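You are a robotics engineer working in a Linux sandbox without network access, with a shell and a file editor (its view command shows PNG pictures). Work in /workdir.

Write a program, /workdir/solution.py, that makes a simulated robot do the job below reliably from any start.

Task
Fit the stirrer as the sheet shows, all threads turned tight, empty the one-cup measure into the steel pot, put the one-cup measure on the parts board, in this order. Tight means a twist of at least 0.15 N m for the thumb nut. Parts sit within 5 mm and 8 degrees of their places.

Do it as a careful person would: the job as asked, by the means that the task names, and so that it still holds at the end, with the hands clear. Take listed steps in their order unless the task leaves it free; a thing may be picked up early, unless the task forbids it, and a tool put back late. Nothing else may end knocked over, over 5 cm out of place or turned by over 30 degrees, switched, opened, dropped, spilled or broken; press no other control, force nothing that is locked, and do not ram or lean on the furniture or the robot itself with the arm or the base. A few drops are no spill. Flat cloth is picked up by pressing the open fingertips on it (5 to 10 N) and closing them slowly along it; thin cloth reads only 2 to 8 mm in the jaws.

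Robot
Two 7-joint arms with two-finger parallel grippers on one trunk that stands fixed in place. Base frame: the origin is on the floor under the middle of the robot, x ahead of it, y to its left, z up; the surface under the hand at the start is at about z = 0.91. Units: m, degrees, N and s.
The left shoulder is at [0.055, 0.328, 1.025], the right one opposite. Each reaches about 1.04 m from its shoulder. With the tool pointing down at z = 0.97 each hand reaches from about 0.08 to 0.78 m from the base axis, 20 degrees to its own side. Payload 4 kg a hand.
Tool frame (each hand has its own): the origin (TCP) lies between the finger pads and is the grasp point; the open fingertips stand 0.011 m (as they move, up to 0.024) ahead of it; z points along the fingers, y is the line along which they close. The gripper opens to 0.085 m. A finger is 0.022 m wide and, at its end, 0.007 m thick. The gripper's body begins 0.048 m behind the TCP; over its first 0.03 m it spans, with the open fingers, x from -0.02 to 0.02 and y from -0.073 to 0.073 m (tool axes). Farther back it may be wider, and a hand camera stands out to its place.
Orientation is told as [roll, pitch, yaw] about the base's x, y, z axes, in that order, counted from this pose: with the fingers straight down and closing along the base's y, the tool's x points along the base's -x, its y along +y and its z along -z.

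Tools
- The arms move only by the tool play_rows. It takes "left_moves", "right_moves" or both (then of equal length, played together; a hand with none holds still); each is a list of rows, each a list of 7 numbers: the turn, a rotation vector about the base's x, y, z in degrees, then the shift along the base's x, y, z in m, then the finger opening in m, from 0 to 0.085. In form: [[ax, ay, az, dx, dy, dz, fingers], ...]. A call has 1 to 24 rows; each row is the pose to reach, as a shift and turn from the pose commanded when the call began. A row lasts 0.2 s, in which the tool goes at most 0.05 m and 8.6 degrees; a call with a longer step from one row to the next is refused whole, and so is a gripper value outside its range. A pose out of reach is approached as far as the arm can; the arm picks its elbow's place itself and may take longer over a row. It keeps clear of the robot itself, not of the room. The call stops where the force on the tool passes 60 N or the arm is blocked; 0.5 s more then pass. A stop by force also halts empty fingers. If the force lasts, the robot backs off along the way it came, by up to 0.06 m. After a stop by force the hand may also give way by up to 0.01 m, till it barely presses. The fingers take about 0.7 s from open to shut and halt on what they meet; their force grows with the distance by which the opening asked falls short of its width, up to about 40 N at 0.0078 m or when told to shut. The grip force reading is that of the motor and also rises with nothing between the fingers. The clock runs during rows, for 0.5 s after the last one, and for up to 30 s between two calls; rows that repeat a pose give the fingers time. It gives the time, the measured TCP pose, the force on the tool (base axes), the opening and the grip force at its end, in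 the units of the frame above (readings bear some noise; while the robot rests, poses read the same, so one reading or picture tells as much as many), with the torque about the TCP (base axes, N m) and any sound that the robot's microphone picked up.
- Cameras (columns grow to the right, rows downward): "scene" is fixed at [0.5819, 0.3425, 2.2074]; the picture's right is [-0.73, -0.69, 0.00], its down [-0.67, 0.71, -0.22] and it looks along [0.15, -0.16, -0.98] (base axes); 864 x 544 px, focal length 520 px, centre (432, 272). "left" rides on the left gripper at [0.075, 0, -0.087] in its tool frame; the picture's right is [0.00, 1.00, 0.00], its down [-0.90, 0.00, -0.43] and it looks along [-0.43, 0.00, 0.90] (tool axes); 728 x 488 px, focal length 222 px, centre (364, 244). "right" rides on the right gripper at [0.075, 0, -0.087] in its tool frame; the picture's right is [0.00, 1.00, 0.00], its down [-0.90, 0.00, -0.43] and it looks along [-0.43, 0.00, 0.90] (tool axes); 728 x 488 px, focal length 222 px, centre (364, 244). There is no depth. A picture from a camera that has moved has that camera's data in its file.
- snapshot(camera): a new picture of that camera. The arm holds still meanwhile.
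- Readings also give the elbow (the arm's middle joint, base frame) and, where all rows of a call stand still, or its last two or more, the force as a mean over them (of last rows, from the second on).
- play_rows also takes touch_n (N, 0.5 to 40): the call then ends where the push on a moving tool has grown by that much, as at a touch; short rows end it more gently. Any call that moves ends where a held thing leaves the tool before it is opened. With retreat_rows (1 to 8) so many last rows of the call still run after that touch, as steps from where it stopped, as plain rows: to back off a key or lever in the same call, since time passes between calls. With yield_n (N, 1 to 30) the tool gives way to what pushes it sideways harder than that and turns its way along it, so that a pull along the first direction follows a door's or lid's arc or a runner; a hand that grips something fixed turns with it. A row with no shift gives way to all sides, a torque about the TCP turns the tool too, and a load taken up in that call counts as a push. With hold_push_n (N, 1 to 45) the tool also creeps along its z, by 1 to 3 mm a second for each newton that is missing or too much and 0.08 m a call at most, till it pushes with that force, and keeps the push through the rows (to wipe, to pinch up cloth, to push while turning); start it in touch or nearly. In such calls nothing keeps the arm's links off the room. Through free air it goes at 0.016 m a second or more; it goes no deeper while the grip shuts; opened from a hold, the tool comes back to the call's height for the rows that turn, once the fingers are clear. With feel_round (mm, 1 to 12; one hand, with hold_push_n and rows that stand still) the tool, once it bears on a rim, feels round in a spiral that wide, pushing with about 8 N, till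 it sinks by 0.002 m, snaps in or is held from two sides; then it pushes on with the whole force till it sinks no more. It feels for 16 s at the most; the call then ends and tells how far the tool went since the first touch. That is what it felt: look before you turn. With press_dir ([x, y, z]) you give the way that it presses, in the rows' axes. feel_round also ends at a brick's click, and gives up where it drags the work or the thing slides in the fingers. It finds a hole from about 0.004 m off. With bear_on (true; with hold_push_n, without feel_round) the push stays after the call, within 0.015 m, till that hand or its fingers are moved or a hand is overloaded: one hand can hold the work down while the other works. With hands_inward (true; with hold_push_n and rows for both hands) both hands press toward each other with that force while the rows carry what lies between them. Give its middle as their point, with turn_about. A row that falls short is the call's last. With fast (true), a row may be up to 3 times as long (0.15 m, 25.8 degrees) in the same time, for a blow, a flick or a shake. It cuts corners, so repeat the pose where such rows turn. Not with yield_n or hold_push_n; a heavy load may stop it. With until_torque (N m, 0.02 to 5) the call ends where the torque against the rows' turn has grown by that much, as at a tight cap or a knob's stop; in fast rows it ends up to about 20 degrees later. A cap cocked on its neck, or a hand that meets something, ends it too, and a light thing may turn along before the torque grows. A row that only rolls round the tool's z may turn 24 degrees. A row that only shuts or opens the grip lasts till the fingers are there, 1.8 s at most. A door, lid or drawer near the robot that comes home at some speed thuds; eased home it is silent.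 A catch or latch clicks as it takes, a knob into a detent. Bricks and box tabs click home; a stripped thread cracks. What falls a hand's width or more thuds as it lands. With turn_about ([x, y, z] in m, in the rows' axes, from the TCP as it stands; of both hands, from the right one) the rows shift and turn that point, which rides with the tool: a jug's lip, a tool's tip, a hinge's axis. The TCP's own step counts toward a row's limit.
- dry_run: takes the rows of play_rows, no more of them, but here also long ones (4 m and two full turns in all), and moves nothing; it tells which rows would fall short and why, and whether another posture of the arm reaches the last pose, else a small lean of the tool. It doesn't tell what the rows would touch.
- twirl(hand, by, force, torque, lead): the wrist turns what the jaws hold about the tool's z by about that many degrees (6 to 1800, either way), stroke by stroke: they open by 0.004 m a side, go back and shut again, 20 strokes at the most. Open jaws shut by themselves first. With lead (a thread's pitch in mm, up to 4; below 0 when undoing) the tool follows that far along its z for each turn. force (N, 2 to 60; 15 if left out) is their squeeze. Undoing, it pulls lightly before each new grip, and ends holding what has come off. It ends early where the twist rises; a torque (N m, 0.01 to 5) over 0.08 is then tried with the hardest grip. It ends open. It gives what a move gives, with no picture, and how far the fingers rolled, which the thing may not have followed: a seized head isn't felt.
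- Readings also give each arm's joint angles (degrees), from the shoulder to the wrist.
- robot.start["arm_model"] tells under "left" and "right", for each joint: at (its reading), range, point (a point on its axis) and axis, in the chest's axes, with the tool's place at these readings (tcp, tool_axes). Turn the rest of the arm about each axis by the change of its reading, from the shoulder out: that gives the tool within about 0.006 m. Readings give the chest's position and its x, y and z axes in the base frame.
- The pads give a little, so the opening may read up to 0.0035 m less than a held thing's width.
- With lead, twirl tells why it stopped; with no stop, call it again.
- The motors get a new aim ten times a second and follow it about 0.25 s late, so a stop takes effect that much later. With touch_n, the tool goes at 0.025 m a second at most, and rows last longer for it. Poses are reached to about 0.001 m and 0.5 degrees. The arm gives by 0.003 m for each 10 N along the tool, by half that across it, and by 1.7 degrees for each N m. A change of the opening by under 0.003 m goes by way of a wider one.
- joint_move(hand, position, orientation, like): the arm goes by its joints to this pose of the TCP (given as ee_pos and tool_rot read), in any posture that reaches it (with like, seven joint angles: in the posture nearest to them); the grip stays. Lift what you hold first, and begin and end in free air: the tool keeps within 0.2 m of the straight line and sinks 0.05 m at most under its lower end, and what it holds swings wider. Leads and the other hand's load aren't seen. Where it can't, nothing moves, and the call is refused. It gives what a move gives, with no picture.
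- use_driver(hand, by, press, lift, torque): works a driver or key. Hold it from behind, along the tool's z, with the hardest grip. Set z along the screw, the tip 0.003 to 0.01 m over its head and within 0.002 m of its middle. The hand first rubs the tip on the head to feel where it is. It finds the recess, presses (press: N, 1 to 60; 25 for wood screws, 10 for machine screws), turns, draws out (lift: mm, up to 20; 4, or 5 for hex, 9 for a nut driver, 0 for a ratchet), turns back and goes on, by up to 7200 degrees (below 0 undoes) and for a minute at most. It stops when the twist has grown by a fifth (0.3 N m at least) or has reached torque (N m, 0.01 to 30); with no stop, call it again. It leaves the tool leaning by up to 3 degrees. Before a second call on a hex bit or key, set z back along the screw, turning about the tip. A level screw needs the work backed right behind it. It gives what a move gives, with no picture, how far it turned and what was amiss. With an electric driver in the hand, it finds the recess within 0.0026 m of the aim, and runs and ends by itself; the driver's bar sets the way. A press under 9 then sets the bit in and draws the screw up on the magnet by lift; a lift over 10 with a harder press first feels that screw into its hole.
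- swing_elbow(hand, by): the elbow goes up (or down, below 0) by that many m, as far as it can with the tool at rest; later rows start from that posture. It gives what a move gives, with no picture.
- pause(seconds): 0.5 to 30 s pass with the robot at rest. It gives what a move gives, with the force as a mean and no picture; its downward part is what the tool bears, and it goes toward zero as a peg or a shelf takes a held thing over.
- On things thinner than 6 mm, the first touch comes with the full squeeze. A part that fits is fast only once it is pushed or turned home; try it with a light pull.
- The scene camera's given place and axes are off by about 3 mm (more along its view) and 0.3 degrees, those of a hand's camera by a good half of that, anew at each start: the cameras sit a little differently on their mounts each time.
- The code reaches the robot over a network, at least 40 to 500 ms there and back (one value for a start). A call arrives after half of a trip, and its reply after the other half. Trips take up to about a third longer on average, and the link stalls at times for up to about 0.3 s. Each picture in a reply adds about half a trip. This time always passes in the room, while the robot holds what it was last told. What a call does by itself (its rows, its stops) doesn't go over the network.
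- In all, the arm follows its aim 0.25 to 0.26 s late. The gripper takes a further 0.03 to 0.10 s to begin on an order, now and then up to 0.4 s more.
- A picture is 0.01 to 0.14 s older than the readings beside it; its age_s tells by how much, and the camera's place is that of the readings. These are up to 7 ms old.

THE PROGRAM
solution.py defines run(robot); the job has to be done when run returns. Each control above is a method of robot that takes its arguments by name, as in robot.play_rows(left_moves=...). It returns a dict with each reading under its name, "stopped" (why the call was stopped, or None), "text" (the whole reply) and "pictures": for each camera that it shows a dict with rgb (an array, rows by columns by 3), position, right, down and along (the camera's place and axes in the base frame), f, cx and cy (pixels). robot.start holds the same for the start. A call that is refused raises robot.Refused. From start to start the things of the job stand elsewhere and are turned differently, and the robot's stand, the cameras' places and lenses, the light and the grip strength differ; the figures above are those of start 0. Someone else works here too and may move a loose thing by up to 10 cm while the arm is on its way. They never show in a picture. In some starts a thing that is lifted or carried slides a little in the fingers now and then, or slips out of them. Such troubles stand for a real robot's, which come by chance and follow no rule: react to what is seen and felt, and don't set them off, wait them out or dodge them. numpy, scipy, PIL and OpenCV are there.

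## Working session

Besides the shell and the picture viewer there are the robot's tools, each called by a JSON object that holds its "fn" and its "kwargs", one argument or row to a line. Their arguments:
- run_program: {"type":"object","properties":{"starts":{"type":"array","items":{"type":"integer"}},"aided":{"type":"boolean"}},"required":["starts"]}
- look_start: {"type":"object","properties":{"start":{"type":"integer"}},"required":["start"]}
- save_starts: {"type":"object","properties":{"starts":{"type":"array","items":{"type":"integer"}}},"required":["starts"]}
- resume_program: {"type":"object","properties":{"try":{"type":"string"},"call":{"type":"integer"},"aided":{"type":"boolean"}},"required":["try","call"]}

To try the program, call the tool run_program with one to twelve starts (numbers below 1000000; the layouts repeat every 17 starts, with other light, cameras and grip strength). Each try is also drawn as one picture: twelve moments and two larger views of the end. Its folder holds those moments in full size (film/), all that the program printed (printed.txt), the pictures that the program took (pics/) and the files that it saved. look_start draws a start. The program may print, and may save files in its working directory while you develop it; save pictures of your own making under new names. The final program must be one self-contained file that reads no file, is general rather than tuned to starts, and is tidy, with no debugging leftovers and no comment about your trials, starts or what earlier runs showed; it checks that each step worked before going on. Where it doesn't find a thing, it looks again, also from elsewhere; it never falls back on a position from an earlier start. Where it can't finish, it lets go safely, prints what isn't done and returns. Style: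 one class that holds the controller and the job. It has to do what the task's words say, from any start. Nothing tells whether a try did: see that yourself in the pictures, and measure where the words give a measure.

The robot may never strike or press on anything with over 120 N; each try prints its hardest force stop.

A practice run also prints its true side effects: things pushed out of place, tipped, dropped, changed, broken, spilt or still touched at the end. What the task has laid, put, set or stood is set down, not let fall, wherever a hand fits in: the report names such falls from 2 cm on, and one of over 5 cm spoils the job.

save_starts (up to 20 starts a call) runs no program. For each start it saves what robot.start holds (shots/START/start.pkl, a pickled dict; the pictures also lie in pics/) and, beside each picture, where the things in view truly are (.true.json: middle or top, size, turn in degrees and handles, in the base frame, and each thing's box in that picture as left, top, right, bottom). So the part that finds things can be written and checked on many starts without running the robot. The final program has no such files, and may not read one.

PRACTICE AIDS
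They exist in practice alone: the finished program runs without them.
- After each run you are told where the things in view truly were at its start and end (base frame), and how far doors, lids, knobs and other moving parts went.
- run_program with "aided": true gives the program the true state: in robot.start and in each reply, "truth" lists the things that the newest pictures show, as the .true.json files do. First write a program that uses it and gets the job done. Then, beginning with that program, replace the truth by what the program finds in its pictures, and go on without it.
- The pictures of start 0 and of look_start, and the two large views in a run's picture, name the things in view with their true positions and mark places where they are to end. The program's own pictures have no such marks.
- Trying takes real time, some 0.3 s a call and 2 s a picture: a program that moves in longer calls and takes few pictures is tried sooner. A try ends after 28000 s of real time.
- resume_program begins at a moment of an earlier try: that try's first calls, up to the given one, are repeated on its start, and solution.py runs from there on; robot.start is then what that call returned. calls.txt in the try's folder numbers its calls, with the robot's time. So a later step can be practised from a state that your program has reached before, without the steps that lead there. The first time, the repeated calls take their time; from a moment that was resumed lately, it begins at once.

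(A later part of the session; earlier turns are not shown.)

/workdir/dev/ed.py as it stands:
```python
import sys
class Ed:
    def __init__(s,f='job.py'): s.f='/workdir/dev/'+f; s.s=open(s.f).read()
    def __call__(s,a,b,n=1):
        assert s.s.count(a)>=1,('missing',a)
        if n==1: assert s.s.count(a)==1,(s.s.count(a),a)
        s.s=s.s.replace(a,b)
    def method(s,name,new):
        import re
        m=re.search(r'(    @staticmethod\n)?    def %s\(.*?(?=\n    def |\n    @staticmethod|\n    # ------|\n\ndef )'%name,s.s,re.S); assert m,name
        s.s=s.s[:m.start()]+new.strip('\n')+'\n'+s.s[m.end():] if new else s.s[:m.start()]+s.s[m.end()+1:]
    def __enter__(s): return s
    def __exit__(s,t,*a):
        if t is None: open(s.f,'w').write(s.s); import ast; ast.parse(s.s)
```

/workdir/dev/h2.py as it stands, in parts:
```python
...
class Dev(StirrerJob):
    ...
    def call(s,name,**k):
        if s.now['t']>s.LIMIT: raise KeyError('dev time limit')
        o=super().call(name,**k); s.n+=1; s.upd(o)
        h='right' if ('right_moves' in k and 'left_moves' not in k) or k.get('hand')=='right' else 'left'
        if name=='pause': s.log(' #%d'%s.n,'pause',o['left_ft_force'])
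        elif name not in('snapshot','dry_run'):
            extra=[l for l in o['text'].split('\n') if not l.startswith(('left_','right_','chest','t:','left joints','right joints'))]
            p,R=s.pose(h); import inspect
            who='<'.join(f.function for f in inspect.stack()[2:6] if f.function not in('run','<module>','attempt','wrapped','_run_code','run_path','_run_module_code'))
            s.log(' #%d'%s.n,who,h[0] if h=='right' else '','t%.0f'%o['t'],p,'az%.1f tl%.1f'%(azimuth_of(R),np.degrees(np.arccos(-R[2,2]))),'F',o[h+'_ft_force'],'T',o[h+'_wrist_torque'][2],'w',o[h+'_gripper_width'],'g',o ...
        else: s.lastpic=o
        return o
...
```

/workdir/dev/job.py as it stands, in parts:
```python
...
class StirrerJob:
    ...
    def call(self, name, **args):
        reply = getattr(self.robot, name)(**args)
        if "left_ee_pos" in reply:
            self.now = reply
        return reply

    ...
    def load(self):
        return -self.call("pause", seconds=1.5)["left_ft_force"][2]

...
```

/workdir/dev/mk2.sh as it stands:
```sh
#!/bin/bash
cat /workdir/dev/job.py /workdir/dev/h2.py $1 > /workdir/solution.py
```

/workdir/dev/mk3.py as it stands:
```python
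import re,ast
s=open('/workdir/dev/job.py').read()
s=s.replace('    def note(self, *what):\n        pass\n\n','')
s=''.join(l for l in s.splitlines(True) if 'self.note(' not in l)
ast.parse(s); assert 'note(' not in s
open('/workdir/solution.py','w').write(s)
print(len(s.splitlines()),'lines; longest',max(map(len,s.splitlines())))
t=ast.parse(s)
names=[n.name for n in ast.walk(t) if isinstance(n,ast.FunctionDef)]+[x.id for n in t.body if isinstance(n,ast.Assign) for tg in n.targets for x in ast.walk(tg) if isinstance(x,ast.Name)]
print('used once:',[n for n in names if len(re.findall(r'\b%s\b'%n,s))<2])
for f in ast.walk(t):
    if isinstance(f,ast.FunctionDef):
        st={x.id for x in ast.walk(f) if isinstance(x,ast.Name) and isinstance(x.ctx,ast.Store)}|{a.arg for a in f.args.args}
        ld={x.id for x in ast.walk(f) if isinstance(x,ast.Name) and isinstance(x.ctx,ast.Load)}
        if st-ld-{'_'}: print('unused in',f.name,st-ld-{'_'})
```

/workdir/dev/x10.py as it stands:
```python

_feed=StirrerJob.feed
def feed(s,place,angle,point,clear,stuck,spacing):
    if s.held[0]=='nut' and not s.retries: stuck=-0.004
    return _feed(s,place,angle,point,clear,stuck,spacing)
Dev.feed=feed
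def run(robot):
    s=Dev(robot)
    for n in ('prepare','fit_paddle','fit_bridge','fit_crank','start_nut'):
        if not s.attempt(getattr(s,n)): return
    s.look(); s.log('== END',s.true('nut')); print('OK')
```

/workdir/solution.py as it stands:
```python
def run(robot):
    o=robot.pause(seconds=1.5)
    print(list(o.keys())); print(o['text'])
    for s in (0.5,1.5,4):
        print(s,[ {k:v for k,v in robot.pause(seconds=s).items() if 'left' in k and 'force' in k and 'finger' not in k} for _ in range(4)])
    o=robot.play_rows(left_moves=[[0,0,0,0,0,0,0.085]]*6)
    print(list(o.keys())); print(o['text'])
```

{"fn": "run_program", "kwargs": {
  "starts": [241],
  "aided": true
}}

```text
start 241: the program ran to its end; ended at 39 s after 14 calls; force stops 0; side effects: none; picture: runs/066_start241/film.png
truly, at the start (base frame, m): stirring paddle middle [0.512, -0.023, 0.992], turned -43.0 degrees; stirrer bridge middle [0.588, -0.218, 0.934], turned -88.0 degrees; crank arm middle [0.465, -0.163, 0.94], turned -80.0 degrees; milk thermometer middle [0.492, -0.315, 0.98], turned -88.0 degrees; thumb nut middle [0.484, -0.244, 0.926], turned -88.0 degrees; one-cup measure middle [0.497, 0.212, 0.936], turned 174.0 degrees; steel pot middle [0.811, 0.066, 1.0], turned -64.0 degrees; parts board top [0.516, -0.148, 0.918], turned -88.0 degrees; parts board middle [0.516, -0.148, 0.939], turned -88.0 degrees; kitchen scale tare button middle [0.674, 0.38, 0.929], slid to -0.0 (shut 0.0, open 0.002); cooker oven dial middle [0.39, 0.63, 0.833], turned to 0.0 degrees (shut 0.0, open 260.0); glass measuring jug middle [0.757, -0.323, 0.968], turned -78.0 degrees; top left drawer unit drawer middle [0.622, 0.222, 0.779], slid to 0.0 (shut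 0.0, open 0.475); kitchen scale middle [0.76, 0.435, 0.919], turned -90.0 degrees
truly, at the end (base frame, m): stirring paddle middle [0.512, -0.023, 0.992], turned -43.0 degrees; stirrer bridge middle [0.588, -0.218, 0.934], turned -88.0 degrees; crank arm middle [0.465, -0.163, 0.94], turned -80.0 degrees; milk thermometer middle [0.492, -0.315, 0.98], turned -88.0 degrees; thumb nut middle [0.484, -0.244, 0.926], turned -88.0 degrees; one-cup measure middle [0.497, 0.212, 0.936], turned 174.0 degrees; steel pot middle [0.811, 0.066, 1.0], turned -64.0 degrees; parts board top [0.516, -0.148, 0.918], turned -88.0 degrees; parts board middle [0.516, -0.148, 0.939], turned -88.0 degrees; kitchen scale tare button middle [0.674, 0.38, 0.929], slid to -0.0 (shut 0.0, open 0.002); cooker oven dial middle [0.39, 0.63, 0.833], turned to 0.0 degrees (shut 0.0, open 260.0); glass measuring jug middle [0.757, -0.323, 0.968], turned -78.0 degrees; top left drawer unit drawer middle [0.622, 0.222, 0.779], slid to 0.0 (shut 0.0, open 0.475); kitchen scale middle [0.76, 0.435, 0.919], turned -90.0 degrees
truly, parts that move: kitchen scale tare button slides from 0 (shut) to 2 (open) mm: -0 at the start, -0 to -0 on the way, -0 at the end; cooker oven dial turns from 0 (shut) to 260 (open) degrees: 0 at the start, 0 to 0 on the way, 0 at the end; top left drawer unit drawer slides from 0 (shut) to 475 (open) mm: 0 at the start, 0 to 0 on the way, 0 at the end
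er_force: 0.0
right_joint angles: [-108.3, -18.8, -79.3, 89.9, -18.5, 93.6, -151.7]
right_elbow: [0.0973, -0.1908, 1.4194]
chest position: [0.0001, 0.0001, 1.025]
chest axes: [[1.0, 0.0, 0.0], [0.0, 1.0, 0.0], [0.0, 0.0, 1.0]]
0.5 [{'left_ft_force': [-0.1, 0.1, -0.2], 'left_mean force': [-0.07, -0.23, 0.11]}, {'left_ft_force': [0.9, -0.7, -0.1], 'left_mean force': [0.01, -0.1, -0.02]}, {'left_ft_force': [0.7, 0.6, -0.2], 'left_mean force': [-0.04, 0.01, -0.06]}, {'left_ft_force': [0.2, -0.5, -0.1], 'left_mean force': [-0.03, 0.17, 0.18]}]
1.5 [{'left_ft_force': [-0.6, -1.1, -1.0], 'left_mean force': [0.15, 0.14, 0.0]}, {'left_ft_force': [0.5, -0.3, 0.0], 'left_mean force': [-0.05, -0.12, -0.05]}, {'left_ft_force': [0.0, 0.0, 0.0], 'left_mean force': [0.05, -0.14, 0.09]}, {'left_ft_force': [-0.2, 0.2, -0.7], 'left_mean force': [0.02, -0.04, 0.0]}]
4 [{'left_ft_force': [0.5, 0.3, 0.2], 'left_mean force': [0.04, 0.1, -0.1]}, {'left_ft_force': [-0.3, -0.8, 1.2], 'left_mean force': [0.04, 0.02, 0.01]}, {'left_ft_force': [-0.5, 0.0, -0.4], 'left_mean force': [0.04, -0.06, -0.11]}, {'left_ft_force': [0.4, 0.0, 0.4], 'left_mean force': [-0.12, 0.07, -0.02]}]
['stopped', 'text', 't', 'left_ee_pos', 'left_tool_rot', 'left_ft_force', 'left_mean force', 'left_wrist_torque', 'left_gripper_width', 'left_finger_force', 'left_joint angles', 'left_elbow', 'right_ee_pos', 'right_tool_rot', 'right_ft_force', 'right_mean force', 'right_wrist_torque', 'right_gripper_width', 'right_finger_force', 'right_joint angles', 'right_elbow', "left joints allow a turn about the tool's z of", 'chest position', 'chest axes', 'truth', 'pictures']
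t: 38.3
left_ee_pos: [0.3737, 0.3353, 1.1292]
left_tool_rot: [0.0, -0.1, 0.0]
left_ft_force: [0.5, -0.8, -0.8]
left_mean force: [-0.04, 0.01, 0.09]
left_wrist_torque: [0.01, -0.01, -0.01]
left_gripper_width: 0.0851
left_finger_force: 0.1
left_joint angles: [-108.9, -20.4, -77.7, 89.9, -20.0, 94.3, -149.6]
left_elbow: [0.0984, 0.1827, 1.4152]
right_ee_pos: [0.3734, -0.3357, 1.129]
right_tool_rot: [0.1, 0.0, 0.0]
right_ft_force: [-0.3, -0.4, -0.8]
right_mean force: [-0.07, -0.01, -0.11]
right_wrist_torque: [-0.01, -0.02, -0.03]
right_gripper_width: 0.0852
right_finger_force: 0.0
right_joint angles: [-108.3, -18.8, -79.3, 89.9, -18.5, 93.6, -151.7]
right_elbow: [0.0973, -0.1908, 1.4194]
left joints allow a turn about the tool's z of: [340.0, -60.0]
chest position: [0.0001, 0.0001, 1.025]
chest axes: [[1.0, 0.0, 0.0], [0.0, 1.0, 0.0], [0.0, 0.0, 1.0]]
```

```bash
cd /workdir/dev; python - <<'EOF'
from ed import *
with Ed() as rep:
    rep('''self.call("pause", seconds=1.5)["left_ft_force"][2]''','''self.call("pause", seconds=1.0)["left_mean force"][2]''')
EOF
sed -i "s/'pause',o\['left_ft_force'\]/'pause',o['left_mean force']/" h2.py; grep -n "pause" h2.py job.py; ./mk2.sh x10.py
```

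```text
h2.py:19:        if name=='pause': s.log(' #%d'%s.n,'pause',o['left_mean force'])
job.py:262:        return -self.call("pause", seconds=1.0)["left_mean force"][2]
```

{"fn": "run_program", "kwargs": {
  "starts": [241,249,273],
  "aided": true
}}

```text
start 241: the program ran to its end; ended at 248 s after 104 calls; force stops 0; side effects: none; picture: runs/067_start241/film.png
truly, at the start (base frame, m): stirring paddle middle [0.512, -0.023, 0.992], turned -43.0 degrees; stirrer bridge middle [0.588, -0.218, 0.934], turned -88.0 degrees; crank arm middle [0.465, -0.163, 0.94], turned -80.0 degrees; milk thermometer middle [0.492, -0.315, 0.98], turned -88.0 degrees; thumb nut middle [0.484, -0.244, 0.926], turned -88.0 degrees; one-cup measure middle [0.497, 0.212, 0.936], turned 174.0 degrees; steel pot middle [0.811, 0.066, 1.0], turned -64.0 degrees; parts board top [0.516, -0.148, 0.918], turned -88.0 degrees; parts board middle [0.516, -0.148, 0.939], turned -88.0 degrees; kitchen scale tare button middle [0.674, 0.38, 0.929], slid to -0.0 (shut 0.0, open 0.002); cooker oven dial middle [0.39, 0.63, 0.833], turned to 0.0 degrees (shut 0.0, open 260.0); glass measuring jug middle [0.757, -0.323, 0.968], turned -78.0 degrees; top left drawer unit drawer middle [0.622, 0.222, 0.779], slid to 0.0 (shut 0.0, open 0.475); kitchen scale middle [0.76, 0.435, 0.919], turned -90.0 degrees
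truly, at the end (base frame, m): stirrer bridge middle [0.771, 0.15, 1.046], turned 28.0 degrees; crank arm middle [0.782, 0.125, 1.08], turned -63.0 degrees; milk thermometer middle [0.492, -0.315, 0.98], turned -88.0 degrees; thumb nut middle [0.77, 0.15, 1.085], turned -68.0 degrees; one-cup measure middle [0.497, 0.212, 0.936], turned 174.0 degrees; steel pot middle [0.811, 0.066, 1.0], turned -64.0 degrees; parts board top [0.516, -0.148, 0.918], turned -88.0 degrees; short wooden spoon middle [0.76, 0.312, 0.918], turned 0.0 degrees; open sugar bag middle [0.955, 0.02, 0.979], turned -82.0 degrees; short whisk middle [0.87, -0.072, 0.937], turned 2.0 degrees; dial middle [0.945, 0.35, 0.958], turned to 0.0 degrees (shut 0.0, open 355.0); kitchen timer middle [0.945, 0.35, 0.927], turned -90.0 degrees; milk bottle cap middle [0.849, -0.198, 1.158], turned -90.0 degrees; kitchen scale middle [0.76, 0.435, 0.919], turned -90.0 degrees; purple dye cap middle [1.102, 0.107, 0.979], turned -80.0 degrees; black dye cap middle [1.102, 0.201, 0.979], turned -80.0 degrees
truly, parts that move: kitchen scale tare button slides from 0 (shut) to 2 (open) mm: -0 at the start, -0 to -0 on the way, -0 at the end; cooker oven dial turns from 0 (shut) to 260 (open) degrees: 0 at the start, 0 to 0 on the way, 0 at the end; top left drawer unit drawer slides from 0 (shut) to 475 (open) mm: 0 at the start, 0 to 0 on the way, 0 at the end; dial turns from 0 (shut) to 355 (open) degrees: 0 at the start, 0 to 0 on the way, 0 at the end
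OK

start 249: the program ran to its end; ended at 356 s after 177 calls; force stops 0; side effects: none; picture: runs/067_start249/film.png
truly, at the start (base frame, m): stirring paddle middle [0.524, 0.161, 0.992], turned -43.0 degrees; stirrer bridge middle [0.6, -0.034, 0.934], turned -88.0 degrees; crank arm middle [0.476, 0.022, 0.94], turned -80.0 degrees; milk thermometer middle [0.504, -0.131, 0.98], turned -88.0 degrees; thumb nut middle [0.495, -0.06, 0.926], turned -88.0 degrees; one-cup measure middle [0.524, 0.437, 0.936], turned 112.0 degrees; steel pot middle [0.811, 0.216, 1.0], turned -64.0 degrees; parts board top [0.528, 0.036, 0.918], turned -88.0 degrees; parts board middle [0.528, 0.036, 0.939], turned -88.0 degrees; top left drawer unit drawer middle [0.622, 0.372, 0.779], slid to 0.0 (shut 0.0, open 0.475); glass measuring jug middle [0.757, -0.173, 0.968], turned -78.0 degrees; black pot trivet middle [0.77, 0.3, 0.919], turned -90.0 degrees
truly, at the end (base frame, m): stirrer bridge middle [0.772, 0.301, 1.046], turned 28.0 degrees; crank arm middle [0.785, 0.276, 1.08], turned -64.0 degrees; milk thermometer middle [0.504, -0.131, 0.98], turned -88.0 degrees; thumb nut middle [0.772, 0.3, 1.085], turned -56.0 degrees; one-cup measure middle [0.524, 0.437, 0.936], turned 112.0 degrees; steel pot middle [0.811, 0.216, 1.0], turned -64.0 degrees; parts board top [0.528, 0.036, 0.918], turned -88.0 degrees; short wooden spoon middle [0.76, 0.462, 0.918], turned 0.0 degrees; open sugar bag middle [0.955, 0.17, 0.979], turned -82.0 degrees; short whisk middle [0.87, 0.078, 0.937], turned 2.0 degrees; dial middle [0.945, 0.5, 0.958], turned to 0.0 degrees (shut 0.0, open 355.0); kitchen timer middle [0.945, 0.5, 0.927], turned -90.0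 degrees; milk bottle cap middle [0.849, -0.048, 1.158], turned -90.0 degrees; kitchen scale middle [0.76, 0.585, 0.919], turned -90.0 degrees; purple dye cap middle [1.102, 0.257, 0.979], turned -80.0 degrees; black dye cap middle [1.102, 0.351, 0.979], turned -80.0 degrees
truly, parts that move: top left drawer unit drawer slides from 0 (shut) to 475 (open) mm: 0 at the start, 0 to 0 on the way, 0 at the end; dial turns from 0 (shut) to 355 (open) degrees: 0 at the start, 0 to 0 on the way, 0 at the end; kitchen scale tare button slides from 0 (shut) to 2 (open) mm: -0 at the start, -0 to -0 on the way, -0 at the end
Trouble: the bridge left the fingers.
Trouble: the crank left the fingers.
OK

start 273: the program ran to its end; ended at 214 s after 103 calls; force stops 0; side effects: none; picture: runs/067_start273/film.png
truly, at the start (base frame, m): stirring paddle middle [0.522, 0.064, 0.992], turned -45.0 degrees; stirrer bridge middle [0.593, -0.133, 0.934], turned -90.0 degrees; crank arm middle [0.471, -0.075, 0.94], turned -82.0 degrees; milk thermometer middle [0.495, -0.228, 0.98], turned -90.0 degrees; thumb nut middle [0.488, -0.157, 0.926], turned -90.0 degrees; one-cup measure middle [0.497, 0.315, 0.936], turned -14.0 degrees; steel pot middle [0.811, 0.166, 1.0], turned -64.0 degrees; parts board top [0.523, -0.061, 0.918], turned -90.0 degrees; parts board middle [0.523, -0.061, 0.939], turned -90.0 degrees; kitchen scale tare button middle [0.674, 0.48, 0.929], slid to -0.0 (shut 0.0, open 0.002); top left drawer unit drawer middle [0.622, 0.322, 0.779], slid to 0.0 (shut 0.0, open 0.475); glass measuring jug middle [0.757, -0.223, 0.968], turned -78.0 degrees
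truly, at the end (base frame, m): stirrer bridge middle [0.769, 0.253, 1.046], turned 28.0 degrees; crank arm middle [0.782, 0.228, 1.08], turned -62.0 degrees; milk thermometer middle [0.495, -0.228, 0.98], turned -90.0 degrees; thumb nut middle [0.768, 0.252, 1.085], turned -61.0 degrees; one-cup measure middle [0.497, 0.315, 0.936], turned -14.0 degrees; steel pot middle [0.811, 0.166, 1.0], turned -64.0 degrees; parts board top [0.523, -0.061, 0.918], turned -90.0 degrees; short wooden spoon middle [0.76, 0.412, 0.918], turned 0.0 degrees; open sugar bag middle [0.955, 0.12, 0.979], turned -82.0 degrees; short whisk middle [0.87, 0.028, 0.937], turned 2.0 degrees; dial middle [0.945, 0.45, 0.958], turned to 0.0 degrees (shut 0.0, open 355.0); kitchen scale tare button middle [0.674, 0.48, 0.929], slid to -0.0 (shut 0.0, open 0.002); kitchen timer middle [0.945, 0.45, 0.927], turned -90.0 degrees; milk bottle cap middle [0.849, -0.098, 1.158], turned -90.0 degrees; kitchen scale middle [0.76, 0.535, 0.919], turned -90.0 degrees; purple dye cap middle [1.102, 0.207, 0.979], turned -80.0 degrees
truly, parts that move: kitchen scale tare button slides from 0 (shut) to 2 (open) mm: -0 at the start, -0 to -0 on the way, -0 at the end; top left drawer unit drawer slides from 0 (shut) to 475 (open) mm: 0 at the start, 0 to 0 on the way, 0 at the end; dial turns from 0 (shut) to 355 (open) degrees: 0 at the start, 0 to 0 on the way, 0 at the end
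OK
```

```bash
cd /workdir/runs; for r in 067_start241 067_start249 067_start273; do echo "--- $r"; grep -E "pause|lower<feed|held nut|END" $r/log.txt | cut -c1-130; done
```

```text
--- 067_start241
 #68 pause [0.14, -0.05, -0.68]
 #70 down<lower<feed<feed  t177 [0.79   0.1085 1.1056] az32.0 tl54.7 F [0.6, -0.6, 1.9] T -0.02 w 0.0229 g 42.5
 #71 down<lower<feed<feed  t179 [0.7898 0.1087 1.1055] az31.9 tl54.7 F [1.0, -1.0, 1.3] T -0.05 w 0.0229 g 43.4 stopped in row 3 T
   > held nut [0.7484 0.196  1.1417] y91.8 tl0.3 sc0.00 sh0.88 TRUE [0.749 0.196] y4 tl0 z1.126-1.142
 #92 pause [-0.11, -0.2, -0.27]
 #94 down<lower<feed<feed  t228 [0.7651 0.148  1.107 ] az21.9 tl40.1 F [0.2, 0.1, 0.1] T 0.01 w 0.0253 g 43.3 stopped in row 12 TO
 #96 pause [-0.11, -0.03, -1.49]
 #97 down<lower<feed<feed  t235 [0.7654 0.1479 1.1066] az21.9 tl40.1 F [-0.1, 0.6, 1.2] T 0.03 w 0.0253 g 43.2 stopped in row 13 T
== END TRUE [0.77 0.15] y-68 tl0 z1.077-1.093
--- 067_start249
 #141 pause [0.04, 0.01, -0.51]
 #143 down<lower<feed<feed  t296 [0.7885 0.2578 1.1074] az30.0 tl40.2 F [0.5, -0.6, 1.7] T -0.04 w 0.0228 g 26.7
 #144 down<lower<feed<feed  t298 [0.7882 0.2577 1.1074] az30.0 tl40.1 F [0.6, -0.2, 1.7] T -0.03 w 0.0228 g 27.0 stopped in row 3 
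   > held nut [0.7476 0.3445 1.1416] y103.3 tl0.3 sc0.00 sh1.00 TRUE [0.748 0.345] y15 tl0 z1.126-1.142
 #165 pause [0.13, 0.08, -0.12]
 #167 down<lower<feed<feed  t339 [0.7644 0.2977 1.1068] az34.1 tl39.9 F [1.1, -0.4, 0.1] T -0.03 w 0.0253 g 26.8 stopped in row 12
 #169 pause [-0.12, 0.04, -1.36]
 #170 down<lower<feed<feed  t345 [0.7647 0.2984 1.1064] az34.1 tl39.9 F [-0.1, 0.3, 0.9] T 0.01 w 0.0253 g 26.4 stopped in row 13 
== END TRUE [0.772 0.3  ] y-56 tl0 z1.077-1.093
--- 067_start273
 #67 pause [-0.21, 0.03, -0.72]
 #69 down<lower<feed<feed  t153 [0.7874 0.2083 1.1054] az29.4 tl42.0 F [-0.1, -0.7, -0.9] T -0.01 w 0.0223 g 39.0
 #70 down<lower<feed<feed  t154 [0.7875 0.2082 1.1048] az29.4 tl42.0 F [1.4, -0.2, 0.4] T -0.01 w 0.0223 g 38.8 stopped in row 3 T
   > held nut [0.7455 0.2978 1.1413] y100.3 tl0.4 sc0.00 sh0.96 TRUE [0.746 0.298] y11 tl1 z1.125-1.142
 #91 pause [0.14, 0.07, -0.21]
 #93 down<lower<feed<feed  t197 [0.7629 0.2495 1.1067] az30.1 tl40.4 F [0.1, 0.0, 0.9] T 0.01 w 0.0252 g 38.5 stopped in row 13 TO
 #95 pause [0.2, 0.27, -1.29]
 #96 down<lower<feed<feed  t202 [0.7632 0.2498 1.1064] az30.0 tl40.4 F [0.2, 0.6, 0.8] T -0.01 w 0.0252 g 39.1 stopped in row 13 T
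== END TRUE [0.768 0.252] y-61 tl0 z1.077-1.093
```

```bash
cd /workdir/dev; cp job.py job_067.py; python mk3.py; wc -l /workdir/solution.py; grep -n "note\|open(\|pickle" /workdir/solution.py | head
```

```text
1174 lines; longest 129
used once: ['__init__']
1174 /workdir/solution.py
958:        """Looks down on the stirrer, notes where its shaft is and tells which way the crank points."""
```

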